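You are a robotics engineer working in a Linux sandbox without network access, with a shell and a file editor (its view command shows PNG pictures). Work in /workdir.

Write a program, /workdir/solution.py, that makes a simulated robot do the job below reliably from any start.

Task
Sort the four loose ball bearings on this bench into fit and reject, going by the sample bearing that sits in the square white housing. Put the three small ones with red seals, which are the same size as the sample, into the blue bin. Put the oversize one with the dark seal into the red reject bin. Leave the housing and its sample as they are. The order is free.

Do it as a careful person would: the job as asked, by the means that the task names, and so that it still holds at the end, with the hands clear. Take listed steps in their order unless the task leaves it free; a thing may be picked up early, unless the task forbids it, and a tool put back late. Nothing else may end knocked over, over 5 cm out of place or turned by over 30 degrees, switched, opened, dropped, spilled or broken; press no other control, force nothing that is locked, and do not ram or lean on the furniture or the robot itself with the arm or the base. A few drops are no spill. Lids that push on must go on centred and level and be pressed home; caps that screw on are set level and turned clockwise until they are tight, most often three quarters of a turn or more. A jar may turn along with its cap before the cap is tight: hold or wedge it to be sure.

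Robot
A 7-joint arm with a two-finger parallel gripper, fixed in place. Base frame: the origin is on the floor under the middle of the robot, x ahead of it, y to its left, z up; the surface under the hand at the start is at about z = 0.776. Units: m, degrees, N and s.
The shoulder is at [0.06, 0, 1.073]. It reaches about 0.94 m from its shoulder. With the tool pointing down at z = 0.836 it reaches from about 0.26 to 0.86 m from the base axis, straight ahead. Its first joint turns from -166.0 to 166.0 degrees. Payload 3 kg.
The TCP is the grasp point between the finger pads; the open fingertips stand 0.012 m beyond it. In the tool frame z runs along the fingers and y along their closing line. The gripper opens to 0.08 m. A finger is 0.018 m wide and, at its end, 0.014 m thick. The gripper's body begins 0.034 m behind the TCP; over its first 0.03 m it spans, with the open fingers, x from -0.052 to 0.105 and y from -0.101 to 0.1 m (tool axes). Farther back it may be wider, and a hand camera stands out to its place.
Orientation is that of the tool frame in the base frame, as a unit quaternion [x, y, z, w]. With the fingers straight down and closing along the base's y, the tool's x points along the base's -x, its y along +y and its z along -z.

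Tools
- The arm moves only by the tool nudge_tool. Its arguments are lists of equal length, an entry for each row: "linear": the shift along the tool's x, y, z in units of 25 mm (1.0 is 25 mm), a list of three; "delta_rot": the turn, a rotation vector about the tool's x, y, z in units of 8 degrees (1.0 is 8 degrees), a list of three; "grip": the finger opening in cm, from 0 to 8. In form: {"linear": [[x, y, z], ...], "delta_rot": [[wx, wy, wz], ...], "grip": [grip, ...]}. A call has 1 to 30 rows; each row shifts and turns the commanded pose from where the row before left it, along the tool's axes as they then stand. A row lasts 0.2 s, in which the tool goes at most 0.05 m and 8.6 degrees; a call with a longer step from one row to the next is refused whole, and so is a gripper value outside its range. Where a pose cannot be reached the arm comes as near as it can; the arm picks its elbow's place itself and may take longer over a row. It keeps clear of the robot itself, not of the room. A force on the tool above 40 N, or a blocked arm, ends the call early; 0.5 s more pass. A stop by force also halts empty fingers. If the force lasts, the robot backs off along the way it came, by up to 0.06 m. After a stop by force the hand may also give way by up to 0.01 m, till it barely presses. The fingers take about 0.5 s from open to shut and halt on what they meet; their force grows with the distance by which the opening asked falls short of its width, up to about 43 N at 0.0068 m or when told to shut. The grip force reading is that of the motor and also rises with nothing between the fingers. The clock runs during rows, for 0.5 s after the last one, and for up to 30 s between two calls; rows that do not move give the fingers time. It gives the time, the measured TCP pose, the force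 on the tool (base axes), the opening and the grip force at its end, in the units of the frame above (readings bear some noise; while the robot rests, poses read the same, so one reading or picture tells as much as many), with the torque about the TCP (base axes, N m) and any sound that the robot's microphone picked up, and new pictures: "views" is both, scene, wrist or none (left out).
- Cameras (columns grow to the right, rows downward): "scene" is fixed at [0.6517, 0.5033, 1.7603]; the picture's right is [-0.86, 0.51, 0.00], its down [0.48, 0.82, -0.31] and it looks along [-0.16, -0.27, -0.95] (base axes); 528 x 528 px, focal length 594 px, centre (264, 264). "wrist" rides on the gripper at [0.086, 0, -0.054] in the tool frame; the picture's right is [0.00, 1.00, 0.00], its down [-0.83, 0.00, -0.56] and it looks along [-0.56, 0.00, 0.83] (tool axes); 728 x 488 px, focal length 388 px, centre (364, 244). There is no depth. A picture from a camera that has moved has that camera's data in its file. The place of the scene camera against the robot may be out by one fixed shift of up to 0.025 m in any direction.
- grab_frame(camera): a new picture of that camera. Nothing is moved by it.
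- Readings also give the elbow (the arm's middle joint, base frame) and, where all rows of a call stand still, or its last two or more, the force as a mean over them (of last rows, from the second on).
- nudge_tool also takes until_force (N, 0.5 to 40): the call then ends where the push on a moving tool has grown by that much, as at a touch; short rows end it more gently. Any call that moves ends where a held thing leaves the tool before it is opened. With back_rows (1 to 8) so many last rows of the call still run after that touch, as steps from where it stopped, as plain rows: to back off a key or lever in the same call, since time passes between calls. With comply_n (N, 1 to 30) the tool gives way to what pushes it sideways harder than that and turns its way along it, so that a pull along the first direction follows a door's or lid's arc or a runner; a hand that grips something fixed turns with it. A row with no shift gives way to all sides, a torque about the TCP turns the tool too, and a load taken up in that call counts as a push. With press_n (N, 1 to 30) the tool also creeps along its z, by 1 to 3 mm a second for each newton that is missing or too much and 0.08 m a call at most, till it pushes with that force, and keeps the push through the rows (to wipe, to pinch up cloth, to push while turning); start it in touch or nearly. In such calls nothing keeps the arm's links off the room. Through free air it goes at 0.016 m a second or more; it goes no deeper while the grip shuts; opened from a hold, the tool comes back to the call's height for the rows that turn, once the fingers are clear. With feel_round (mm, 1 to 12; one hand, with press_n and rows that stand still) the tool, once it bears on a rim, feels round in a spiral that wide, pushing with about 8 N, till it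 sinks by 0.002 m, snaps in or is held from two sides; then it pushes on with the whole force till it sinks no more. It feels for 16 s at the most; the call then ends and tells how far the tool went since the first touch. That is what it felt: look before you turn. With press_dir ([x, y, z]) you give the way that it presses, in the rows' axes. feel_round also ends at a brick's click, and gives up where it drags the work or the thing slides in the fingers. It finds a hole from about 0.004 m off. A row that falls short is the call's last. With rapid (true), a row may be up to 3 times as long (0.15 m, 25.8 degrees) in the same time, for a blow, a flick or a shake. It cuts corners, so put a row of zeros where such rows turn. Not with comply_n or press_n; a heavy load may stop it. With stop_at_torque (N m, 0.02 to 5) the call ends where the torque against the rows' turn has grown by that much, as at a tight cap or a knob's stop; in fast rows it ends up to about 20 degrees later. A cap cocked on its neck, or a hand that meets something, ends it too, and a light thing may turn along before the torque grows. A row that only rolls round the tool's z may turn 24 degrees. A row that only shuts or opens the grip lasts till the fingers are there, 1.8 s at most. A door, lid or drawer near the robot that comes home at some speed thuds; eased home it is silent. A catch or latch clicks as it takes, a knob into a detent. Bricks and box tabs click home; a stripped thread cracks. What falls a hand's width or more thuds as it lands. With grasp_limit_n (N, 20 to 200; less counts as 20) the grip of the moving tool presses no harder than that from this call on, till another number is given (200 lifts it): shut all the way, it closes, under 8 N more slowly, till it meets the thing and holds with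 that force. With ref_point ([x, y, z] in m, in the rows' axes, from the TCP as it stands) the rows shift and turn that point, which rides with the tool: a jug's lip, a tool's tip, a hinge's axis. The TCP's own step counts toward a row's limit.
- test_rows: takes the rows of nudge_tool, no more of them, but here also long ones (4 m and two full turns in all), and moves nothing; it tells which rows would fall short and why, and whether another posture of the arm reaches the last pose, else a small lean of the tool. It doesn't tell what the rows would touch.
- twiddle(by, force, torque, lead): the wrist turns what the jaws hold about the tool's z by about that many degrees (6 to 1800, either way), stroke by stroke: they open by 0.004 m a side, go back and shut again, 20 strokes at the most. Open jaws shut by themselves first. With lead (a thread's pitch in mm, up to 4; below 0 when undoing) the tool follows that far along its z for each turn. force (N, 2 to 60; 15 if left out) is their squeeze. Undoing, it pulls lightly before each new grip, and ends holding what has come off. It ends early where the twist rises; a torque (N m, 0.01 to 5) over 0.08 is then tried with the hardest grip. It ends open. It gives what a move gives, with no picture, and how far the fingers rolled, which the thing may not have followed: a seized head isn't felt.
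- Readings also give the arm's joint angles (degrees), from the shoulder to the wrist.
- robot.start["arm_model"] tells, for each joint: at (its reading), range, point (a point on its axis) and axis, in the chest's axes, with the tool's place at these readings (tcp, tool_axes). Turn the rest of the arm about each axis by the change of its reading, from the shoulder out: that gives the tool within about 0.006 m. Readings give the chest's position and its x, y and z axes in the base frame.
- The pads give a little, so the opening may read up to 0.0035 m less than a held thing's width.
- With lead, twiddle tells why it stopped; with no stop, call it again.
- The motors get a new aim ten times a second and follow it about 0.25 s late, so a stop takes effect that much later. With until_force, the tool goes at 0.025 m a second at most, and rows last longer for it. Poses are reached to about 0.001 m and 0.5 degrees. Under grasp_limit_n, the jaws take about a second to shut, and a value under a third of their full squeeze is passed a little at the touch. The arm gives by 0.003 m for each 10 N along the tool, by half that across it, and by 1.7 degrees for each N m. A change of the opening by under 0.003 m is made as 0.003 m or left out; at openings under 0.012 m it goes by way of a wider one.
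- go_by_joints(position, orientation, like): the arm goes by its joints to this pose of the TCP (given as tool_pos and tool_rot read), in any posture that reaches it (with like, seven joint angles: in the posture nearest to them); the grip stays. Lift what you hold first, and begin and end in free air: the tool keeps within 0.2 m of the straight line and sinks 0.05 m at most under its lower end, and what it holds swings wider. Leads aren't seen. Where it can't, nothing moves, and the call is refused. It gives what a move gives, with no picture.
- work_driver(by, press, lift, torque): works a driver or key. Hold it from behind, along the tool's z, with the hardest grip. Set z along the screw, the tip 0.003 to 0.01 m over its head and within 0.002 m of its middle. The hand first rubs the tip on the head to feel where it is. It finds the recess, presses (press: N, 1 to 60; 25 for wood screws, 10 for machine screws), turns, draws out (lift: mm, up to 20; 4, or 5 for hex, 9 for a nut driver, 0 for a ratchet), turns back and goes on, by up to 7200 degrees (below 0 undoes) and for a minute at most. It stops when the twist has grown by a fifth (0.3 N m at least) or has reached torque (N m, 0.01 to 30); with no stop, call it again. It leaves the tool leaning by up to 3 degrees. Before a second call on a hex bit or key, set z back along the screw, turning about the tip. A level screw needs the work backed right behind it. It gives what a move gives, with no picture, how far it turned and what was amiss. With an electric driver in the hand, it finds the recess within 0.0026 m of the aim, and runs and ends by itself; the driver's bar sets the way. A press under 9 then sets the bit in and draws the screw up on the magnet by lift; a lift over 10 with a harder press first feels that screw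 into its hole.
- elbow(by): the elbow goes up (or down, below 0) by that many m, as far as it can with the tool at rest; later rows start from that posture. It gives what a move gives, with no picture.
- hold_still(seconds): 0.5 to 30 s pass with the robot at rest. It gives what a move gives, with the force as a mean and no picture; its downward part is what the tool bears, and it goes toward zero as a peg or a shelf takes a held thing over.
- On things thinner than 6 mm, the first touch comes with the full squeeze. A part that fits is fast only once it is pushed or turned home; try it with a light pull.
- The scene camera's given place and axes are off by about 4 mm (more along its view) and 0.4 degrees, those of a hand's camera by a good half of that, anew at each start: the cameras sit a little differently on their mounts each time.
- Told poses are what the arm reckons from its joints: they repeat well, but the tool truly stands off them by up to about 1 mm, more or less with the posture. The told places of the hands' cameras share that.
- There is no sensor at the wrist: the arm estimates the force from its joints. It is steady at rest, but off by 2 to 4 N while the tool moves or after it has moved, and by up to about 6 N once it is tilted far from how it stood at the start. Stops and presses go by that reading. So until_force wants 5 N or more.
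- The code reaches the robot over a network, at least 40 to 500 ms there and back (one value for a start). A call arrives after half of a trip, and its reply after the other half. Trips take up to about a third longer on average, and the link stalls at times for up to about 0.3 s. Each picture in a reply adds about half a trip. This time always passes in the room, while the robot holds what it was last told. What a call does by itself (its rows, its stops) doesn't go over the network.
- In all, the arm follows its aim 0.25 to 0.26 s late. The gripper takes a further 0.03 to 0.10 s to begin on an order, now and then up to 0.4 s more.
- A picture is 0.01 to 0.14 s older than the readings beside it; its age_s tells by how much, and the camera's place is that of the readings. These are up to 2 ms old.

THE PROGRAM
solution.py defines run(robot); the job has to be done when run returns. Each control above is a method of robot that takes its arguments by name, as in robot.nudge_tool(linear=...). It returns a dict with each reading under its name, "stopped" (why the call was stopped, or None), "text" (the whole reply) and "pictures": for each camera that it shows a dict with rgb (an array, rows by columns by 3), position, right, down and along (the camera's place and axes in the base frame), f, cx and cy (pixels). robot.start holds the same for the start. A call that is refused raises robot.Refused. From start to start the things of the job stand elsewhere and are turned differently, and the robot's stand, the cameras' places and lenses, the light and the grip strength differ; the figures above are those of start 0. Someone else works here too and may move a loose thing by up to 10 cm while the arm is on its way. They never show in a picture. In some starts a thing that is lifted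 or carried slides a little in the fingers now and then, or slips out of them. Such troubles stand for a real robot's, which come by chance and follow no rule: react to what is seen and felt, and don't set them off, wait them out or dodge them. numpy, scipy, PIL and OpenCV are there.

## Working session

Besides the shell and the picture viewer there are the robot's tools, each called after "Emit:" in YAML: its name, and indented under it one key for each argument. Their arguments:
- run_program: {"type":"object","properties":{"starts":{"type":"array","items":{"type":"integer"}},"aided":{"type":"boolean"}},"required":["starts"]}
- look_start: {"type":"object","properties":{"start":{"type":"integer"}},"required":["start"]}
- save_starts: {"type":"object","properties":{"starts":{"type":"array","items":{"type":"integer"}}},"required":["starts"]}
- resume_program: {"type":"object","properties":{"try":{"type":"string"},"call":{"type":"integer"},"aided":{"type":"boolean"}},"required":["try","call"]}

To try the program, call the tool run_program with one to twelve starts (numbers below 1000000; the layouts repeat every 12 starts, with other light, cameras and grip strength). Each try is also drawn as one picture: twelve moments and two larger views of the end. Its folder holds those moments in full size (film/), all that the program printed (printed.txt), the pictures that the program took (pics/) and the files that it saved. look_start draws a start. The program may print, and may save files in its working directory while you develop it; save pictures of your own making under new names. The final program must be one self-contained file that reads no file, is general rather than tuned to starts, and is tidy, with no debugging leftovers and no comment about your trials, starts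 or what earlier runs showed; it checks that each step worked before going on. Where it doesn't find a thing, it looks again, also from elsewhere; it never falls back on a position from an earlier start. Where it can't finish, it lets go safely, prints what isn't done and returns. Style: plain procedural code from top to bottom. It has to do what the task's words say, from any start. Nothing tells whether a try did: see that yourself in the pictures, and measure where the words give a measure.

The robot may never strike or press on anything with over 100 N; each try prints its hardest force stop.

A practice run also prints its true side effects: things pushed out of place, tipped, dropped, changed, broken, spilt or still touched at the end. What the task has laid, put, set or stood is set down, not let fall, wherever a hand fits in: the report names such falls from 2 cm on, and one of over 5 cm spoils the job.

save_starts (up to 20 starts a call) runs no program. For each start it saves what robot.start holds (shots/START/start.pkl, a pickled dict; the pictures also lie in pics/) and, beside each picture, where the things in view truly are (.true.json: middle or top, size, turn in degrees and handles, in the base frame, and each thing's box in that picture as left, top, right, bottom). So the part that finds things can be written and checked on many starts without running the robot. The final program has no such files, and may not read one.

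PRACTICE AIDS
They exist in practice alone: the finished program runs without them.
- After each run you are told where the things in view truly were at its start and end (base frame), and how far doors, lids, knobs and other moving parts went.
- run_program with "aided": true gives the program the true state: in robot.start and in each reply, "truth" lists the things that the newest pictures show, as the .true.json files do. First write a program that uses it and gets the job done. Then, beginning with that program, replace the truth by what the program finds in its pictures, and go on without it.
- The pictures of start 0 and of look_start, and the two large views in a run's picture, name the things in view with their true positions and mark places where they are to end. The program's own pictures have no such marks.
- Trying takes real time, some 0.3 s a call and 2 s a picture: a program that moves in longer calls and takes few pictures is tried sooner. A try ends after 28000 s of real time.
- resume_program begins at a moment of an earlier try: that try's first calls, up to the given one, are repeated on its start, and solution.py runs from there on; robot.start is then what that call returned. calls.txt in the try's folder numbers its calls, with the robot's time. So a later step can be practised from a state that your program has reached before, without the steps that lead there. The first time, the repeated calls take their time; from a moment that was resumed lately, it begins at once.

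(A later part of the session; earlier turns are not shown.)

```bash
cd /workdir/dev; ls -la; cat build.sh; cat p0_head.py; cat p1_vision.py
```

```text
total 144
drwxr-xr-x 2 agent agent  4096 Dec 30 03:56 .
drwxr-xr-x 7 agent agent  4096 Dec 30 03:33 ..
-rw-r--r-- 1 agent agent  1231 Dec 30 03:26 a1.py
-rw-r--r-- 1 agent agent   272 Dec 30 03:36 a2.py
-rw-r--r-- 1 agent agent  1619 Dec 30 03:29 a3.py
-rw-r--r-- 1 agent agent  1184 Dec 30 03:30 a4.py
-rw-r--r-- 1 agent agent   987 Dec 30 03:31 a5.py
-rw-r--r-- 1 agent agent  2452 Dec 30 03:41 a6.py
-rw-r--r-- 1 agent agent  1697 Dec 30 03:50 a7.py
-rw-r--r-- 1 agent agent  1498 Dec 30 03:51 a8.py
-rw-r--r-- 1 agent agent   141 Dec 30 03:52 build.sh
-rw-r--r-- 1 agent agent  1155 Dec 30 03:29 kin.py
-rw-r--r-- 1 agent agent  1558 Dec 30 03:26 lib.py
-rw-r--r-- 1 agent agent  1165 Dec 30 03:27 mv.py
-rw-r--r-- 1 agent agent  1664 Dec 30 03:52 p0_head.py
-rw-r--r-- 1 agent agent 12415 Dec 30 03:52 p1_vision.py
-rw-r--r-- 1 agent agent 20555 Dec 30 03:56 p2_plan.py
-rw-r--r-- 1 agent agent 34663 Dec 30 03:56 sol.py
-rw-r--r-- 1 agent agent  1226 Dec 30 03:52 t1.py
-rw-r--r-- 1 agent agent  1763 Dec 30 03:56 t2.py
cd /workdir/dev; (cat p0_head.py; printf 'DEBUG=[0]\nRING_CONTRAST=0.03\n'; cat p1_vision.py; cat p2_plan.py p3_job.py 2>/dev/null) > sol.py
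"""Sort four ball bearings: the three small ones into the blue bin, the oversize one into the red bin.

Lengths are metres and angles degrees, in the base frame unless said otherwise.
A pose is (x, y, z, yaw, pitch, roll): fingers straight down and closing along y at zero angles,
pitch about the closing line, roll about the tool's x.
"""
import itertools

import cv2
import numpy as np
from scipy.optimize import minimize
from scipy.spatial.transform import Rotation

# ---------------------------------------------------------------- shapes of the things

TABLE = 0.776
BIN_FLOOR = TABLE + 0.003

# Radii of a bearing's face: bore, inner and outer edge of the seal, outside.
BEARINGS = {
    "small": {"radii": (0.010, 0.0133, 0.0196, 0.0235), "height": 0.014, "bin": "blue", "count": 3,
              "offset": 0.0, "open": 0.066, "width": 0.0455, "release": 0.054},
    "large": {"radii": (0.0175, 0.0222, 0.0313, 0.036), "height": 0.017, "bin": "red", "count": 1,
              "offset": 0.0258, "open": 0.036, "width": 0.0186, "release": 0.026},
}
# Half sizes of the wall; the lip stands 3 mm outside it and its inner face lies 3 mm inside.
BINS = {
    "blue": {"half": (0.096, 0.076), "rim": TABLE + 0.068, "channel": 2},
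    "red": {"half": (0.066, 0.051), "rim": TABLE + 0.060, "channel": 0},
}
HOUSING_HALF, HOUSING_TOP, SAMPLE_TOP = 0.04, TABLE + 0.024, TABLE + 0.036

# The bench in its own frame: origin in the middle of the top, y along the T-slots, x away from the robot.
BENCH_HALF = (0.28, 0.45)
SLOTS = (-0.14, 0.0, 0.14)
FOOT_RADIUS = 0.075
TAPPING_ARMS = (((-0.205, -0.36), 44.0), ((-0.205, 0.36), 31.0))   # column and heading of the beam

# ---------------------------------------------------------------- pictures

def turned(xy, angle):
    xy, a = np.asarray(xy, float), np.radians(angle)
    return np.stack([xy[..., 0] * np.cos(a) - xy[..., 1] * np.sin(a),
                     xy[..., 0] * np.sin(a) + xy[..., 1] * np.cos(a)], -1)


def from_frame(frame, xy):
    return turned(xy, frame[2]) + frame[:2]


def to_frame(frame, xy):
    return turned(np.asarray(xy, float) - frame[:2], -frame[2])


def box_distance(xy, half):
    d = np.abs(xy) - half
    return np.linalg.norm(np.maximum(d, 0), axis=-1) + np.minimum(d.max(-1), 0)


def circle(count):
    return turned([1.0, 0.0], np.arange(count) * 360 / count)


def grid(*axes):
    return np.stack(np.meshgrid(*axes, indexing="ij"), -1)


def camera_shift(pic):
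    """Shift of the wrist camera on its mount (right, down, along), from where the open pads show."""
    grey = np.log(cv2.GaussianBlur(pic["rgb"].mean(2).astype(np.float32), (0, 0), 1.2) + 10)
    edges = (((200, 113), (232, 169)), ((226, 170), (202, 214)))   # pad outline, from the picture's centre
    steps, found = np.arange(-36, 37), []
    for side in (-1, 1):
        score = 0
        for a, b in np.array(edges, float):
            outward = np.array([b[1] - a[1], a[0] - b[0]]) * 2.5 / np.linalg.norm(b - a)
            for p in np.linspace(a, b, 24)[2:-2]:
                light, dark = (cv2.getRectSubPix(grey, (73, 73), (pic["cx"] + side * u - 0.5, pic["cy"] + v - 0.5))
                               for u, v in (p + outward, p - outward))
                score = score + np.tanh(2 * (light - dark))
        row, col = np.unravel_index(score.argmax(), score.shape)
        if score[row, col] < 12:
            return np.zeros(3)
        found.append((steps[col], steps[row]))
    (left_u, left_v), (right_u, right_v) = found
    depth = 0.084
    along = (right_u - left_u) / 2 / 222 * depth
    return np.array([-(left_u + right_u) / 2 * depth / pic["f"],
                     (165 * along - (left_v + right_v) / 2 * depth) / pic["f"], along])


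def prepared(pic, shift=(0, 0, 0)):
    """The picture with its camera's place corrected and its colours as logarithms."""
    axes = np.array([pic["right"], pic["down"], pic["along"]], float)
    return {"eye": np.asarray(pic["position"], float) + np.asarray(shift) @ axes, "axes": axes,
            "f": pic["f"], "centre": np.array([pic["cx"], pic["cy"]]) - 0.5,
            "log": np.log(pic["rgb"].astype(np.float32) + 8)}


def pixels(pic, xy, z):
    xy = np.asarray(xy, float)
    d = (np.concatenate([xy, np.broadcast_to(z, xy.shape[:-1])[..., None]], -1) - pic["eye"]) @ pic["axes"].T
    return np.where(d[..., 2:] > 0.02, pic["centre"] + pic["f"] * d[..., :2] / np.maximum(d[..., 2:], 0.02), -9)


def on_plane(pic, uv, z):
    ray = (uv - pic["centre"]) / pic["f"] @ pic["axes"][:2] + pic["axes"][2]
    return pic["eye"][:2] + ray[..., :2] * ((z - pic["eye"][2]) / np.minimum(ray[..., 2], -1e-3))[..., None]


def sample(pic, xy, z):
    """Log colours at a table (rows, columns, 2) of places at height z; NaN outside the picture."""
    uv = pixels(pic, xy, z).astype(np.float32)
    return cv2.remap(pic["log"], uv, None, cv2.INTER_LINEAR, borderValue=(np.nan,) * 3)


def find_bench(pics):
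    """The bench's frame (x, y, yaw) from its three T-slots and the tapping arms' feet, or None."""
    places = grid(np.arange(-1.1, 1.1, 0.003), np.arange(-1.1, 1.1, 0.003))
    points = []
    for pic in pics:
        grey = np.nan_to_num(sample(pic, places, TABLE)[..., 1], nan=0.0)
        dark = cv2.morphologyEx(grey, cv2.MORPH_BLACKHAT, np.ones((9, 9), np.uint8))
        points.append(places[(dark > 0.6) & (grey > 0)])
    points = np.concatenate(points)
    best = (0, 0, 0)
    for yaw in np.arange(-180, 180, 0.5):
        counts = np.histogram(turned(points, -yaw)[:, 0], 300, (0.1, 1.3))[0]
        counts = np.convolve(counts, np.ones(3), "same")
        lines = np.sqrt(np.maximum(counts - np.convolve(counts, np.ones(21) / 21, "same"), 0))
        comb = lines[:-70] + lines[35:-35] + lines[70:]
        best = max(best, (comb.max(), yaw, 0.242 + 0.004 * comb.argmax()))
    strength, yaw, across = best
    if strength < 25:
        return None
    for band in (0.016, 0.012, 0.01):
        local = turned(points, -yaw) - (across, 0)
        off = local[:, 0] - np.clip(np.round(local[:, 0] / SLOTS[2]), -1, 1) * SLOTS[2]
        near = np.abs(off) < band
        slope, shift = np.polyfit(local[near, 1], off[near], 1)
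        yaw, across = yaw - np.degrees(slope), across + shift
    along = np.arange(-0.8, 0.8, 0.002)
    middles = np.stack([np.full_like(along, across), along], -1)[:, None]
    ring = np.concatenate([circle(36)] * 2)
    feet = np.repeat([column for column, _ in TAPPING_ARMS], 36, axis=0)
    score = -3 * np.array([np.mean(np.abs(local[near, 1] - y) > BENCH_HALF[1] + 0.02) for y in along])
    for pic in pics:
        inner, outer = (sample(pic, turned(middles + feet + ring * r, yaw), TABLE + 0.008)[..., 1]
                        for r in (FOOT_RADIUS - 0.008, FOOT_RADIUS + 0.008))
        score += np.nan_to_num(np.clip(outer - inner, -0.5, 0.5) * (inner < 4.3)).mean(1)
    score = np.convolve(score, np.ones(5) / 5, "same")
    if DEBUG: DEBUG.append((strength, score.max(), score[np.abs(along - along[score.argmax()]) > 0.04].max()))
    if score.max() < 0.04:
        return None
    return np.array([*turned([across, along[score.argmax()]], yaw), yaw])


def seal_contrast(kind, inner, seal, outer):
    """How well log colours on the inner ring, the seal and the outer ring suit a bearing."""
    def redness(c):
        return c[..., 0] - c[..., 1]
    darker = np.minimum(inner[..., 1], outer[..., 1]) - seal[..., 1]
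    redder = redness(seal) - np.maximum(redness(inner), redness(outer))
    if kind == "small":
        return np.nan_to_num(np.minimum(np.maximum(darker, 0) + redder, 6 * redder), nan=-1)
    return np.nan_to_num(darker - 2 * np.maximum(redder - 0.05, 0), nan=-1)


def face_radii(kind):
    r = np.array(BEARINGS[kind]["radii"])
    return (r[:-1] + r[1:]) / 2


def fit_ring(pic, kind, xy, z, free_height=False):
    """Centre the seal's two edges on the picture; gives the face's middle and the contrast all round it."""
    ring, (_, r_in, r_out, _) = circle(48), BEARINGS[kind]["radii"]
    step = max(0.0008, 0.8 * np.linalg.norm(pic["eye"] - (*xy, z)) / pic["f"])
    radii = np.array([r_in - step, r_in + step, r_out + step, r_out - step])

    def middle(v):
        height = z + (v[2] if free_height else 0)
        return pic["eye"][:2] + (xy + v[:2] - pic["eye"][:2]) * (pic["eye"][2] - height) / (pic["eye"][2] - z), height

    def cost(v):
        centre, height = middle(v)
        c = sample(pic, centre + radii[:, None, None] * ring, height)
        c = c[..., 1] - (0.6 * c[..., 0] if kind == "small" else 0)
        return -np.nan_to_num(np.tanh(1.5 * (c[0::2] - c[1::2]))).mean()

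    simplex = np.vstack([np.zeros(3), np.diag([0.001, 0.001, 0.003])])
    n = 3 if free_height else 2
    v = minimize(cost, np.zeros(n), method="Nelder-Mead",
                 options={"initial_simplex": simplex[:n + 1, :n], "xatol": 1e-4, "fatol": 1e-3}).x
    centre, height = middle(v)
    contrast = seal_contrast(kind, *sample(pic, centre + face_radii(kind)[:, None, None] * ring, height))
    return np.array([*centre, height]), np.percentile(contrast, 35)


def find_rings(pic, kind, z, frame, half):
    """Bearing faces at about height z in a rectangle of a frame, the clearest first."""
    cell = 0.0015
    places = from_frame(frame, grid(*(np.arange(-h - 0.04, h + 0.04, cell) for h in half)))
    top = sample(pic, places, z)
    sectors = []
    for direction in circle(20):
        shifted = (cv2.warpAffine(top, np.float32([[1, 0, -d[1]], [0, 1, -d[0]]]), top.shape[1::-1],
                                  borderValue=(np.nan,) * 3) for d in np.outer(face_radii(kind), direction) / cell)
        sectors.append(seal_contrast(kind, *shifted))
    score = np.partition(np.array(sectors), 7, axis=0)[7]
    peaks = np.argwhere((score > 0.03) & (score == cv2.dilate(score, np.ones((21, 21), np.uint8))))
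    found = []
    for row, col in sorted(peaks, key=lambda p: -score[p[0], p[1]])[:10]:
        middle, contrast = fit_ring(pic, kind, places[row, col], z)
        if contrast > RING_CONTRAST and all(np.linalg.norm(middle[:2] - f) > 0.02 for f, _ in found):
            found.append((middle[:2], contrast))
    return sorted(found, key=lambda f: -f[1])


def housing_outline(pic, xy):
    """Strength and yaw of a square outline round a bearing face that was measured at bench level."""
    centre = on_plane(pic, pixels(pic, xy, TABLE + BEARINGS["small"]["height"]), SAMPLE_TOP)
    yaws, t = np.arange(0, 90, 2.0), np.linspace(-0.033, 0.033, 12)
    sides = []
    for side in range(4):
        strengths = []
        for half in HOUSING_HALF + np.array([-0.002, 0, 0.002]):
            inner, outer = (sample(pic, centre + turned(np.stack([np.full(12, half + d), t], -1),
                                                        yaws[:, None] + 90 * side), HOUSING_TOP) for d in (-0.002, 0.002))
            step = np.nan_to_num(outer - inner)
            strengths.append(np.abs(np.median(step[..., 1], 1)) + 3 * np.abs(np.median(step[..., 0] - step[..., 1], 1)))
        sides.append(np.max(strengths, 0))
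    strength = np.sort(np.minimum(sides, 0.5), 0)[:3].mean(0)
    return strength.max(), np.array([*centre, yaws[strength.argmax()]])


def bin_outline(pic, name, bench):
    """Pixels on the outline of the largest patch of the bin's colour on the bench."""
    spec = BINS[name]
    colour = cv2.GaussianBlur(pic["log"][..., spec["channel"]] - pic["log"][..., 1], (0, 0), 0.8)
    rows, cols = colour.shape
    uv = grid(np.arange(rows), np.arange(cols))[..., ::-1]
    on_bench = box_distance(to_frame(bench, on_plane(pic, uv, TABLE + 0.03)), BENCH_HALF) < 0.12
    mask = cv2.morphologyEx(((colour > 0.36) & on_bench).astype(np.uint8), cv2.MORPH_OPEN, np.ones((3, 3), np.uint8))
    patches = [c[:, 0] for c in cv2.findContours(mask, cv2.RETR_EXTERNAL, cv2.CHAIN_APPROX_NONE)[0]]
    areas = [cv2.contourArea(on_plane(pic, c, spec["rim"]).astype(np.float32)) for c in patches]
    if not patches or max(areas) < 0.003:
        return None
    outline = patches[int(np.argmax(areas))]
    return outline[::max(1, len(outline) // 160)].astype(float)


def find_bin(pic, name, bench, last=None):
    """The bin's frame, by laying the outline of a box on that of its colour; None if it is not seen."""
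    spec, outline = BINS[name], bin_outline(pic, name, bench)
    if outline is None:
        return None
    levels = np.linspace(TABLE, spec["rim"], 6)
    rays = np.array([on_plane(pic, outline, z) for z in levels]).astype(np.float32)
    lip = np.where(levels == spec["rim"], 0.003, 0.0005)[:, None]
    cut = ((outline < 2) | (outline > np.array(pic["log"].shape[1::-1]) - 3)).any(1)

    def gaps(frames):
        frames = np.asarray(frames)[..., None, None, :]
        return (box_distance(turned(rays - frames[..., :2], -frames[..., 2]), spec["half"]) - lip).min(-2)

    def cost(frames, scale):
        g = gaps(frames) / scale
        misfit = np.where(g > 0, np.minimum(g * g, 4 + g), np.minimum(g * g, 1) * ~cut).mean(-1)
        if last is None:
            return misfit
        change = np.asarray(frames) - last
        return misfit + 0.1 * np.linalg.norm(change[..., :2], axis=-1) + 0.0002 * np.abs((change[..., 2] + 90) % 180 - 90)

    middle = (rays[3].min(0) + rays[3].max(0)) / 2
    steps = np.arange(-0.06, 0.061, 0.012)
    frames = (grid(steps, steps, np.arange(0, 180, 7.5)) + (*middle, 0)).reshape(-1, 3)
    starts = list(frames[np.argsort(cost(frames, 0.012))[:3]]) + ([] if last is None else [last])
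    fits = []
    for frame in starts:
        for scale in (0.008, 0.003):
            fit = minimize(cost, frame, (scale,), "Nelder-Mead", options={
                "initial_simplex": frame + np.vstack([np.zeros(3), np.diag([scale, scale, 400 * scale])]),
                "xatol": 1e-3, "fatol": 1e-4})
            frame = fit.x
        fits.append((fit.fun, tuple(frame)))
    frame = np.array(min(fits)[1])
    g = gaps(frame)
    if DEBUG: DEBUG.append((np.mean(np.abs(g[~cut]) < 0.003), np.mean(g > 0.005)))
    return frame if np.mean(np.abs(g[~cut]) < 0.003) > 0.3 and np.mean(g > 0.005) < 0.12 else None
```

```bash
cd /workdir/dev; cat p2_plan.py; cat t2.py; cat lib.py
```

```text
# ---------------------------------------------------------------- shape of the robot

SHOULDER = np.array([0.06, 0.0])
LINKS = ((0, 0.333, 0), (0, 0, -90), (0, 0.316, 90), (0.0825, 0, 90), (-0.0825, 0.384, -90), (0, 0, 90), (0.088, 0, 90))
JOINT_SIGN = np.array([1, 1, 1, -1, 1, -1, 1])
JOINT_LOW = np.array([-164, -99, -164, 30, -164, -33, -209])   # the elbow is straight at 27
JOINT_HIGH = np.array([164, 99, 164, 174, 164, 179, 119])
FINGERS_DOWN = np.diag([-1.0, 1.0, -1.0])
CAMERA_IN_TOOL = np.array([0.086, 0.0, -0.055])

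# Spheres round the arm (link, x, y, z, radius) and round wrist and hand (tool frame).
ARM = np.array([
    (2, 0, 0, -0.16, 0.062), (2, 0, 0, -0.1, 0.06), (2, 0.04, 0.03, -0.04, 0.06), (2, 0.0825, 0.02, 0, 0.057),
    (2, 0.0825, 0.06, 0, 0.057), (3, 0, 0, 0.02, 0.057), (3, 0, 0, 0.06, 0.057), (3, -0.04, 0.04, 0.03, 0.06),
    (3, -0.0825, 0.09, 0, 0.06), (4, 0, 0, -0.24, 0.058), (4, 0, 0.015, -0.2, 0.056), (4, 0, 0.05, -0.165, 0.046),
    (4, 0, 0.075, -0.125, 0.042), (4, 0, 0.088, -0.085, 0.04), (4, 0, 0.088, -0.045, 0.044), (4, 0, 0.086, 0, 0.048),
    (4, 0, 0.045, 0, 0.05), (5, 0, 0, 0.008, 0.053), (5, 0.045, 0.012, 0.005, 0.053)])
WRIST = np.array(
    [(0, 0, z, 0.047) for z in (-0.245, -0.215, -0.185, -0.155, -0.13)]
    + [(0, y, z, 0.03) for y in (-0.08, -0.04, 0, 0.04, 0.08) for z in (-0.052, -0.088)]
    + [(0, -0.06, -0.128, 0.034), (0.092, 0, -0.063, 0.023), (-0.037, 0, -0.063, 0.028),
       (0, -0.048, -0.008, 0.024), (0, 0.048, -0.008, 0.024)])
# Points on the hand's body, on the block at its back and on the camera with its strut.
HAND = np.array(
    [(x, y, -0.034) for x in (-0.0175, 0.0175) for y in np.linspace(-0.097, 0.097, 19)]
    + [(s * x, y, z) for s in (-1, 1) for x, z in ((0.0195, -0.048), (0.022, -0.07), (0.025, -0.1))
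       for y in np.linspace(-0.101, 0.101, 9)]
    + [(0, y, z) for y in (-0.101, 0.101) for z in (-0.038, -0.06)]
    + [(x, y, -0.044) for x in (-0.052, -0.042, -0.032) for y in (-0.016, 0, 0.016)]
    + [(-0.052, y, z) for y in (-0.016, 0.016) for z in (-0.062, -0.08)]
    + [(x, y, z) for x, z in ((0.075, -0.058), (0.085, -0.052), (0.096, -0.045), (0.103, -0.056), (0.11, -0.067))
       for y in (-0.014, 0, 0.014)]
    + [(x, 0, -0.061 - 0.4 * (0.08 - x)) for x in (0.035, 0.045, 0.055, 0.065)]
    + [(*(0.046 * d), z) for d in circle(8) for z in (-0.105, -0.14)])


def hand_points(opening):
    finger = ((0, 0.009, 0.012), (0.014, 0.009, 0.012), (0.014, 0.009, -0.007), (0.02, 0.01, -0.015),
              (0.026, 0.0105, -0.023), (0.026, 0.0105, -0.033))
    return np.vstack([HAND, [(a * x, b * (opening / 2 + y), z) for y, x, z in finger for a in (-1, 1) for b in (-1, 1)]])


def tool_axes(poses):
    angles = np.asarray(poses, float)[..., 3:]
    matrix = Rotation.from_euler("ZYX", angles.reshape(-1, 3), degrees=True).as_matrix()
    return matrix.reshape(angles.shape + (3,)) @ FINGERS_DOWN


def in_base(poses, points):
    return points @ np.swapaxes(tool_axes(poses), -1, -2) + np.asarray(poses)[..., None, :3]


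def heading(xy):
    return np.degrees(np.arctan2(xy[1] - SHOULDER[1], xy[0] - SHOULDER[0]))


def pose_of(state):
    """The measured pose, its yaw counted the way the last joint is wound."""
    angles = Rotation.from_matrix(Rotation.from_quat(state["tool_rot"]).as_matrix() @ FINGERS_DOWN).as_euler("ZYX", True)
    wound = heading(state["tool_pos"]) - state["joint angles"][6]
    angles[0] = wound + (angles[0] - wound + 180) % 360 - 180
    return np.array([*state["tool_pos"], *angles])


def link_frames(joints):
    """Frames of the seven links and of the tool, for rows of joint angles."""
    angles = np.radians(joints * JOINT_SIGN + (0, 0, 0, 0, 0, 180, 0))
    frame = np.eye(4)
    frame[:3, 3] = (*SHOULDER, 0.74)
    frames = []
    for (a, d, twist), c, s in zip(LINKS, np.cos(angles).T, np.sin(angles).T):
        ct, st = np.cos(np.radians(twist)), np.sin(np.radians(twist))
        step = np.tile([[0, 0, 0, a], [0, 0, -st, -st * d], [0, 0, ct, ct * d], [0, 0, 0, 1]], (len(joints), 1, 1))
        step[:, :3, 0] = np.stack([c, s * ct, s * st], -1)
        step[:, :3, 1] = np.stack([-s, c * ct, c * st], -1)
        frame = frame @ step
        frames.append(frame)
    frames.append(frame @ [[-1, 0, 0, 0], [0, -1, 0, 0], [0, 0, 1, 0.207], [0, 0, 0, 1]])
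    return np.stack(frames, 1)


def follow(joints, paths):
    """Joint angles and link frames along paths (path, step, pose), moving the joints least, as the arm does."""
    joints = np.tile(np.asarray(joints, float), (len(paths), 1))
    all_joints, all_frames, frames = [], [], link_frames(joints)
    for position, axes in zip(np.swapaxes(paths[..., :3], 0, 1), np.swapaxes(tool_axes(paths), 0, 1)):
        for _ in range(2):
            tool, spin = frames[:, 7, :3], frames[:, :7, :3, 2] * JOINT_SIGN[:, None]
            error = np.hstack([position - tool[..., 3], np.cross(tool[..., :3], axes, axis=1).sum(2) / 2])
            rates = np.concatenate([np.cross(spin, tool[:, None, :, 3] - frames[:, :7, :3, 3]), spin], -1)
            solved = np.linalg.solve(np.swapaxes(rates, 1, 2) @ rates + 2e-5 * np.eye(6), error[..., None])
            joints = joints + np.clip(np.degrees((rates @ solved)[..., 0]), -20, 20)
            frames = link_frames(joints)
        all_joints.append(joints)
        all_frames.append(frames)
    return np.stack(all_joints, 1), np.stack(all_frames, 1)


# ---------------------------------------------------------------- room to move

MAP_HALF = 700          # the height maps have millimetre cells round the bench's middle
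TIP_GAP = 0.003         # kept between the fingertips and the bench
TRAVEL = BINS["blue"]["rim"] + 0.022   # lowest point of hand and load on the way
OVER_BEAMS = 1.25       # tool height at which the fingers pass over the tapping arms
LEAST_ROOM = 0.010      # to the tapping arms


def overhead(bench):
    """Tapping arms and camera pole as upright prisms: two ends of the axis, radius, bottom, top."""
    prisms = [((-0.165, 0.175), (-0.165, 0.175), 0.025, 0.74, 2.5)]
    for column, angle in TAPPING_ARMS if bench is not None else ():
        foot, start, hose, elbow = from_frame(bench, column + turned([(0, 0), (0, -0.003), (0.35, -0.01), (0.56, -0.003)], angle))
        prisms += [(start, elbow, 0.053, 1.024, 1.205), (hose, elbow, 0.06, 1.15, 1.5),
                   (foot, foot, 0.038, TABLE, 1.03), (foot, foot, 0.047, TABLE, 0.865)]
    return prisms


def room(bench, centres, radii):
    """Least gap between a set of spheres (last axis but one) and the things overhead."""
    least = np.inf
    for a, b, radius, bottom, top in overhead(bench):
        axis, x, y = np.subtract(b, a), centres[..., 0] - a[0], centres[..., 1] - a[1]
        t = np.clip((x * axis[0] + y * axis[1]) / max(axis @ axis, 1e-9), 0, 1)
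        side = np.hypot(x - t * axis[0], y - t * axis[1]) - radius
        height = np.maximum(bottom - centres[..., 2], centres[..., 2] - top)
        gap = np.hypot(np.maximum(side, 0), np.maximum(height, 0)) + np.minimum(np.maximum(side, height), 0)
        least = np.minimum(least, (gap - radii).min(-1))
    return least


def wrist_room(bench, poses):
    return room(bench, in_base(poses, WRIST[:, :3]), WRIST[:, 3])


def crowding(gap):
    return np.where(gap < LEAST_ROOM, 1000, 0) + 400 * np.maximum(0.03 - gap, 0)


def cells(world, xy):
    index = np.clip(np.rint((xy - world["bench"][:2]) * 1000).astype(np.int32) + MAP_HALF, 0, 2 * MAP_HALF)
    return index[..., 0], index[..., 1]


def height_map(world, margin, gap, without=None):
    """How low a point may go over each place, with a margin beside things and a gap above them."""
    heights = np.full((2 * MAP_HALF + 1,) * 2, TABLE + gap, np.float32)

    def draw(outline, z):
        cv2.fillConvexPoly(heights, np.stack(cells(world, outline)[::-1], -1), z + gap)

    def rectangle(frame, half):
        return from_frame(frame, np.array([(1, 1), (-1, 1), (-1, -1), (1, -1)]) * half)

    for column, _ in TAPPING_ARMS:
        draw(from_frame(world["bench"], column) + (FOOT_RADIUS + margin) * circle(24), TABLE + 0.022)
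    if world["housing"] is not None:
        draw(rectangle(world["housing"], HOUSING_HALF + margin + 0.004), HOUSING_TOP)
        draw(world["housing"][:2] + (0.028 + margin) * circle(24), SAMPLE_TOP + 0.004)
    for name, frame in world["bins"].items():
        draw(rectangle(frame, np.add(BINS[name]["half"], 0.003 + margin)), BINS[name]["rim"])
        draw(rectangle(frame, np.add(BINS[name]["half"], -0.003 - margin)), BIN_FLOOR)
    for bearing in world["bearings"]:
        if bearing is not without:
            disc = np.zeros_like(heights)
            outline = bearing["face"][:2] + (BEARINGS[bearing["kind"]]["radii"][3] + margin) * circle(24)
            cv2.fillConvexPoly(disc, np.stack(cells(world, outline)[::-1], -1), bearing["face"][2] + gap)
            heights = np.maximum(heights, disc)
    return heights


def steps(routes, length=0.03, angle=7.0):
    """Routes (route, waypoint, pose) cut into short steps."""
    parts = []
    for a, b in zip(np.swapaxes(routes, 0, 1), np.swapaxes(routes, 0, 1)[1:]):
        count = max(np.linalg.norm((b - a)[:, :3], axis=1).max() / length, np.abs(b - a)[:, 3:].sum(1).max() / angle)
        parts.append(np.swapaxes(np.linspace(a, b, int(count) + 2)[1:], 0, 1))
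    return np.concatenate(parts, 1)


def route_costs(world, joints, routes, points, heights, shun):
    """Cost of each route (1000 or more if it cannot be gone) and the joint angles at its end."""
    paths = steps(routes)
    angles, frames = follow(joints, paths)
    links = frames[:, :, ARM[:, 0].astype(int), :3]
    spheres = np.einsum("...sij,sj->...si", links[..., :3], ARM[:, 1:4]) + links[..., 3]
    gaps = np.minimum(room(world["bench"], spheres, ARM[:, 4]), wrist_room(world["bench"], paths))
    leaving = np.logical_and.accumulate(np.diff(gaps, axis=1, prepend=gaps[:, :1]) > -0.001, axis=1)
    gaps = np.where(leaving & (np.arange(gaps.shape[1]) < gaps.shape[1] - 1), np.maximum(gaps, 0.03), gaps)
    play = np.minimum(angles - JOINT_LOW, JOINT_HIGH - angles)[:, 1:].min((1, 2), initial=99)
    cost = crowding(gaps.min(1)) + np.where(play < 7, 1000, 0) + 0.4 * np.maximum(20 - play, 0)
    cost += 1000 * (np.linalg.norm(frames[:, :, 7, :3, 3] - paths[..., :3], axis=-1).max(1) > 0.003)
    undersides = spheres[..., 9:, None, :] + ARM[9:, 4, None, None] * [(*(0.7 * d), -1) for d in circle(4)]
    for cloud in (in_base(paths, points), undersides.reshape(*paths.shape[:2], -1, 3)):
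        sunk = (heights[cells(world, cloud[..., :2])] - cloud[..., 2]).max(2)
        cost += 1000 * (sunk > np.maximum(sunk[:, :1], 0) + 0.0005).any(1)
    for frame, half in shun:
        cost += 250 * np.clip(0.045 - box_distance(to_frame(frame, paths[..., :2]), half), 0, 0.06).max(1)
    legs = np.diff(routes, axis=1)
    cost += np.maximum(np.linalg.norm(legs[..., :3], axis=-1) * 4, np.abs(legs[..., 3:]).sum(-1) / 60).sum(1)
    return cost, angles[:, -1]


def plan_route(world, joints, head, tails, tail_costs, points, without=None, shun=()):
    """The best way from the waypoints of head to those of one of the tails, straight or by a via point."""
    if not len(tails):
        return None
    heights = height_map(world, 0.002, 0.0, without)
    start, goals = head[-1], tails[:, 0]
    vias = from_frame(world["bench"], [(0.02, 0.14), (0.06, 0.04), (-0.06, 0.0), (-0.14, 0.08), (0.1, 0.2), (-0.14, -0.08)])
    middles = [[]]
    for via in vias:
        before, between, after = np.tile(start, (len(goals), 1)), (start + goals) / 2, goals.copy()
        before[:, :2] = between[:, :2] = after[:, :2] = via
        middles += [[between], [before, after]]
    best = None
    for middle in middles:
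        routes = np.concatenate([np.tile(head, (len(goals), 1, 1)), *(m[:, None] for m in middle), tails], 1)
        cost, ends = route_costs(world, joints, routes, points, heights, shun)
        total = cost + tail_costs
        i = total.argmin()
        if total[i] < (1000 if best is None else best["cost"]):
            best = {"cost": total[i], "route": routes[i], "joints": ends[i], "choice": i, "way": cost[i]}
        if best is not None and best["cost"] < tail_costs.min() + 6:
            break
    return best


def spread(poses, costs, count):
    """Indices of the cheapest poses, no two of them turned alike."""
    chosen, open_ = [], costs < 1000
    while open_.any() and len(chosen) < count:
        chosen.append(np.flatnonzero(open_)[costs[open_].argmin()])
        open_ &= (np.abs(poses[:, 3:] - poses[chosen[-1], 3:]) > (14, 4, 7)).any(1)
    return np.array(chosen, int)


def raised(poses, points):
    """The poses lifted to travel height."""
    lifted = np.array(poses, float)
    lifted[..., 2] += np.maximum(TRAVEL - in_base(poses, points)[..., 2].min(-1), 0)
    return lifted


def hovers(world, poses, points):
    """Where to hover over each pose; under a beam the hand leans further while it is up."""
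    plain, leaning = raised(poses, points), poses.copy()
    leaning[:, 4:] *= 1 + 10 / np.maximum(np.hypot(*poses[:, 4:].T), 10)[:, None]
    leaning = raised(leaning, points)
    gap, gap_leaning = wrist_room(world["bench"], plain), wrist_room(world["bench"], leaning)
    lean = (gap < 0.02) & (gap_leaning > gap)
    return np.where(lean[:, None], leaning, plain), np.minimum(np.where(lean, gap_leaning, gap), wrist_room(world["bench"], poses))


def within_reach(poses):
    """Whether the wrist's middle can lie near enough to the shoulder."""
    back = -tool_axes(poses)[..., 2]
    reach = poses[:, :3] + 0.207 * back - (*SHOULDER, 1.073)
    along = np.sum(reach * back, 1)
    return np.hypot(along, np.sqrt(np.sum(reach * reach, 1) - along ** 2) - 0.088) < 0.715


def orientations(xy, pitches, rolls):
    yaws = 10 * np.round(heading(xy) / 10) + np.arange(-100, 201, 10)
    return np.array([(0, 0, 0, *angles) for angles in itertools.product(yaws, pitches, rolls)], float)


def grasp_poses(world, bearing, turns, side):
    """Poses that take the bearing as deep as things allow, and the height of pad that then lies on it."""
    spec, poses = BEARINGS[bearing["kind"]], turns.copy()
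    lean = 0.004 * np.sin(np.radians(poses[:, 4])) * (spec["offset"] > 0)
    poses[:, :2] = bearing["face"][:2] + turned(np.stack([lean, np.full(len(poses), side * spec["offset"])], -1), poses[:, 3])
    poses[:, 2] = 0
    cloud = in_base(poses, hand_points(spec["open"]))
    heights = np.maximum(height_map(world, 0.004, TIP_GAP, bearing), bearing["face"][2] - spec["height"] + TIP_GAP)
    poses[:, 2] = (heights[cells(world, cloud[..., :2])] - cloud[..., 2]).max(1)
    tips = in_base(poses, np.array([[(x, y * spec["width"] / 2, 0.012) for x in (-0.009, 0.009)] for y in (-1, 1)]).reshape(4, 3))
    return poses, bearing["face"][2] - tips[..., 2].reshape(-1, 2, 2).min(2).max(1)


def load_points(bearing, grasp):
    """The bearing's middle and its edges in the frame of the tool that takes it at this pose."""
    spec, (x, y, top) = BEARINGS[bearing["kind"]], bearing["face"]
    edges = [(*((x, y) + spec["radii"][3] * d), z) for d in circle(20) for z in (top, top - spec["height"])]
    return (np.array([(x, y, top - spec["height"] / 2)] + edges) - grasp[:3]) @ tool_axes(grasp)


def plan_grasp(world, joints, start, bearing, side, failed):
    """Route to the hover pose and down round the bearing. Grasps like the failed ones come last."""
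    spec = BEARINGS[bearing["kind"]]
    pitches = np.arange(-25, 36 if spec["offset"] else 46, 5)
    turns = orientations(bearing["face"], pitches, (-14, -7, 0, 7, 14) if bearing["bin"] else (0,))
    poses, overlap = grasp_poses(world, bearing, turns, side)
    points = hand_points(spec["open"])
    above = raised(poses, np.vstack([points, (0, 0, 0.016)]))
    cost = crowding(np.minimum(wrist_room(world["bench"], poses), wrist_room(world["bench"], above)))
    cost += 1000 * (overlap < 0.006) + 1000 * ~within_reach(poses) + 3000 * (spec["height"] - TIP_GAP - overlap)
    cost += 0.15 * np.abs(poses[:, 4]) + 0.004 * poses[:, 4] ** 2 + 0.3 * np.abs(poses[:, 5])
    cloud = in_base(poses, points)
    cost += np.minimum(3 * (world["clutter"][cells(world, cloud[..., :2])] > cloud[..., 2]).sum(1), 20)
    roomy = (height_map(world, 0.012, 0.0, bearing)[cells(world, cloud[..., :2])] < cloud[..., 2]).all(1)
    cost += 4 * ~roomy
    for pose in failed:
        if np.linalg.norm(pose[:2] - bearing["face"][:2]) < 0.04:
            cost += 15 * (np.abs(poses[:, 3] - pose[3]) < 35)
    chosen = spread(poses, cost + np.abs(poses[:, 3] - start[3]) / 60, 40)
    tails = np.stack([above, poses], 1)[chosen]
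    return plan_route(world, joints, start[None], tails, cost[chosen], points, bearing)


def plan_place(world, joints, head, bearing, load):
    """Route from the waypoints of head to a free spot in the bearing's bin, as near its floor as the rim allows."""
    spec = BEARINGS[bearing["kind"]]
    frame, half = world["bins"][spec["bin"]], np.array(BINS[spec["bin"]]["half"])
    points = np.vstack([hand_points(spec["release"]), load])
    turns = orientations(frame, np.arange(-42, 43, 6), (-20, -14, -10, -6, 0, 6, 10, 14, 20))
    cloud = in_base(turns, points)
    middle = cloud[:, -len(load)]
    bearing_tilt = np.degrees(np.arccos(np.clip((cloud[:, -2, 2] - cloud[:, -1, 2]) / spec["height"], -1, 1)))
    turn_cost = 0.08 * bearing_tilt + 0.003 * bearing_tilt ** 2 + 0.06 * np.abs(turns[:, 4:]).sum(1)
    turn_cost += np.abs(turns[:, 3] - head[-1][3]) / 40
    offsets = np.rint((cloud - middle[:, None])[..., :2] * 1000).astype(np.int32) @ (2 * MAP_HALF + 1, 1)
    maps = [height_map(world, margin, 0.0025, bearing).ravel() for margin in (0.004, 0.008)]
    free = half - spec["radii"][3] - 0.009
    poses, costs, falls = [], [], []
    for local in grid(np.linspace(-1, 1, 11), np.linspace(-1, 1, 7)).reshape(-1, 2) * free:
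        spot = from_frame(frame, local)
        index = offsets + np.dot(cells(world, spot), (2 * MAP_HALF + 1, 1))
        z, z_roomy = ((heights.take(index, mode="clip") - cloud[..., 2]).max(1) for heights in maps)
        fall = z + middle[:, 2] - BIN_FLOOR - spec["height"] / 2
        cost = turn_cost + 700 * np.maximum(fall - 0.007, 0) + 800 * np.maximum(fall - 0.016, 0) + 1000 * (fall > 0.043)
        cost += np.minimum(300 * (z_roomy - z), 3) + (30 * (free[0] - abs(local[0])) if spec["count"] > 1 else 0)
        for other in world["bearings"]:
            if other is not bearing:
                gap = np.linalg.norm(other["face"][:2] - spot) - spec["radii"][3] - BEARINGS[other["kind"]]["radii"][3]
                cost += 25 * (gap < 0.005) + 300 * np.clip(0.012 - gap, 0, 0.012)
        poses.append(np.column_stack([spot - middle[:, :2], z, turns[:, 3:]]))
        costs.append(cost)
        falls.append(fall)
    poses, costs = np.array(poses), np.array(costs)
    gaps = np.full(costs.shape, -1.0)
    gaps[costs < 1000] = room(world["bench"], in_base(poses[costs < 1000], WRIST[:3, :3]), WRIST[:3, 3])
    best = (costs + crowding(gaps)).argsort(0)[:2], np.arange(len(turns))
    poses, costs, falls = poses[best].reshape(-1, 6), costs[best].ravel(), np.array(falls)[best].ravel()
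    above, gaps = hovers(world, poses, points)
    costs += 1000 * ~within_reach(poses)
    chosen = spread(poses, costs + crowding(gaps), 40)
    shun = [(f, BINS[name]["half"]) for name, f in world["bins"].items() if name != spec["bin"]]
    shun += [(world["housing"], (HOUSING_HALF,) * 2)] if world["housing"] is not None else []
    plan = plan_route(world, joints, head, np.stack([above, poses], 1)[chosen], costs[chosen], points, bearing, shun)
    return plan and dict(plan, fall=falls[chosen[plan["choice"]]])


def plan_job(world, joints, start, bearing, failed):
    """The grasp after which the bearing can also be put in its bin, or None."""
    options = []
    for side in (1, -1) if BEARINGS[bearing["kind"]]["offset"] else (0,):
        avoid = list(failed)
        for _ in range(3):
            grasp = plan_grasp(world, joints, start, bearing, side, avoid)
            if grasp is None:
                break
            down = grasp["route"][-1]
            place = plan_place(world, grasp["joints"], grasp["route"][:-3:-1], bearing, load_points(bearing, down))
            if place is not None:
                options.append(dict(grasp, side=side, total=grasp["cost"] + place["cost"], place=place))
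                break
            avoid.append(down)
    return min(options, key=lambda o: o["total"], default=None)

from lib import *
import sol,time,sys
np.set_printoptions(suppress=True,linewidth=200)
def world_of(s):
    o,a=true_bench(s);tb=np.array([*(o+R2(a)@[0.07,-0.3]),np.degrees(a)])
    w=dict(bench=tb,housing=np.array([*o,np.degrees(a)]),bins={},bearings=[],clutter=np.zeros((1401,1401),np.float32))
    for t in things(s):
        if 'bin' in t['name']: w['bins']['blue' if 'parts' in t['name'] else 'red']=np.array([*t['centre'][:2],t['yaw']+90])
        if 'ball' in t['name']: w['bearings'].append(dict(kind=t['name'][:5],face=np.array([*t['centre'][:2],t['foot_top_z'][1]]),bin=None))
    return w
def home(w):
    p=np.array([*sol.from_frame(w['bench'],(-0.08,0.08)),1.25,w['bench'][2],15,0])
    h=sol.heading(p);q0=np.array([h,-17,0,129.4,0,67.6,h-p[3]]);F=sol.link_frames(q0[None])[0,7]
    p0=np.array([*F[:3,3],p[3],0,0])
    return p,sol.follow(q0,sol.steps(np.array([[p0,p]])))[0][0,-1]
if __name__=='__main__':
  for s in map(int,sys.argv[1:]):
    w=world_of(s);p,q=home(w);print('layout',s,np.round(q))
    for b in sorted(w['bearings'],key=lambda b:np.linalg.norm(b['face'][:2]-sol.SHOULDER)):
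        t0=time.time();j=sol.plan_job(w,q,p,b,[])
        if j is None: print('  NONE',b);continue
        g=j['route'][-1];pl=j['place'];e=pl['route'][-1]
        print('  %s r%.3f'%(b['kind'],np.linalg.norm(b['face'][:2]-sol.SHOULDER)),j['side'],'grasp',np.round([g[3]-sol.heading(g),*g[4:]]),len(j['route']),'c %.0f/%.0f'%(j['cost'],j['way']),'q4 %.0f'%j['joints'][3],'place',np.round([e[3]-sol.heading(e),*e[4:]]),len(pl['route']),'c %.0f/%.0f fall %.0f'%(pl['cost'],pl['way'],pl['fall']*1000),'%.1fs'%(time.time()-t0))
        c=sol.in_base(e,sol.load_points(b,g))[0];b['face']=np.array([*c[:2],0.779+sol.BEARINGS[b['kind']]['height']]);b['bin']='x'
import pickle,json,numpy as np,cv2
from PIL import Image
def load(s): return pickle.load(open(f'/workdir/shots/{s}/start.pkl','rb'))
def things(s):
    seen={}
    for c in ('scene','wrist'):
        for t in json.load(open(f'/workdir/shots/{s}/pics/000_{c}.true.json'))['things']:
            seen[(t['name'],tuple(t['centre']))]=t
    return list(seen.values())
def R2(a): return np.array([[np.cos(a),-np.sin(a)],[np.sin(a),np.cos(a)]])
def true_bench(s):
    for ss in (s%12,s%12+12):
        try: T=things(ss)
        except Exception: continue
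        for t in T:
            for nm,off,ang in (('second bench front tapping arm housing',(-0.135,-0.66),44.1),('second bench rear tapping arm housing',(-0.135,0.06),31)):
                if t['name']==nm:
                    p=np.array(t['pivot'][:2]);c=np.array(t['centre'][:2])
                    a=np.degrees(np.arctan2(*(c-p)[::-1]))-ang
                    a=np.radians(round(a/45)*45)
                    return p-R2(a)@off,a
def proj(c,P):
    d=np.asarray(P,float)-c['position']
    z=d@c['along']
    return np.stack([c['cx']+c['f']*(d@c['right'])/z,c['cy']+c['f']*(d@c['down'])/z],-1)
def ray(c,u,v):
    return c['along']+(u-c['cx'])/c['f']*c['right']+(v-c['cy'])/c['f']*c['down']
def ortho(c,o,a,z,x0,x1,y0,y1,res):
    xs=np.arange(x0,x1,res);ys=np.arange(y0,y1,res)
    Y,X=np.meshgrid(ys,xs)
    P=np.stack([X,Y],-1)@R2(a).T+o
    P=np.concatenate([P,np.full(X.shape+(1,),z)],-1)
    uv=(proj(c,P)-0.5).astype(np.float32)
    return cv2.remap(c['rgb'],uv[...,0],uv[...,1],cv2.INTER_CUBIC)
```

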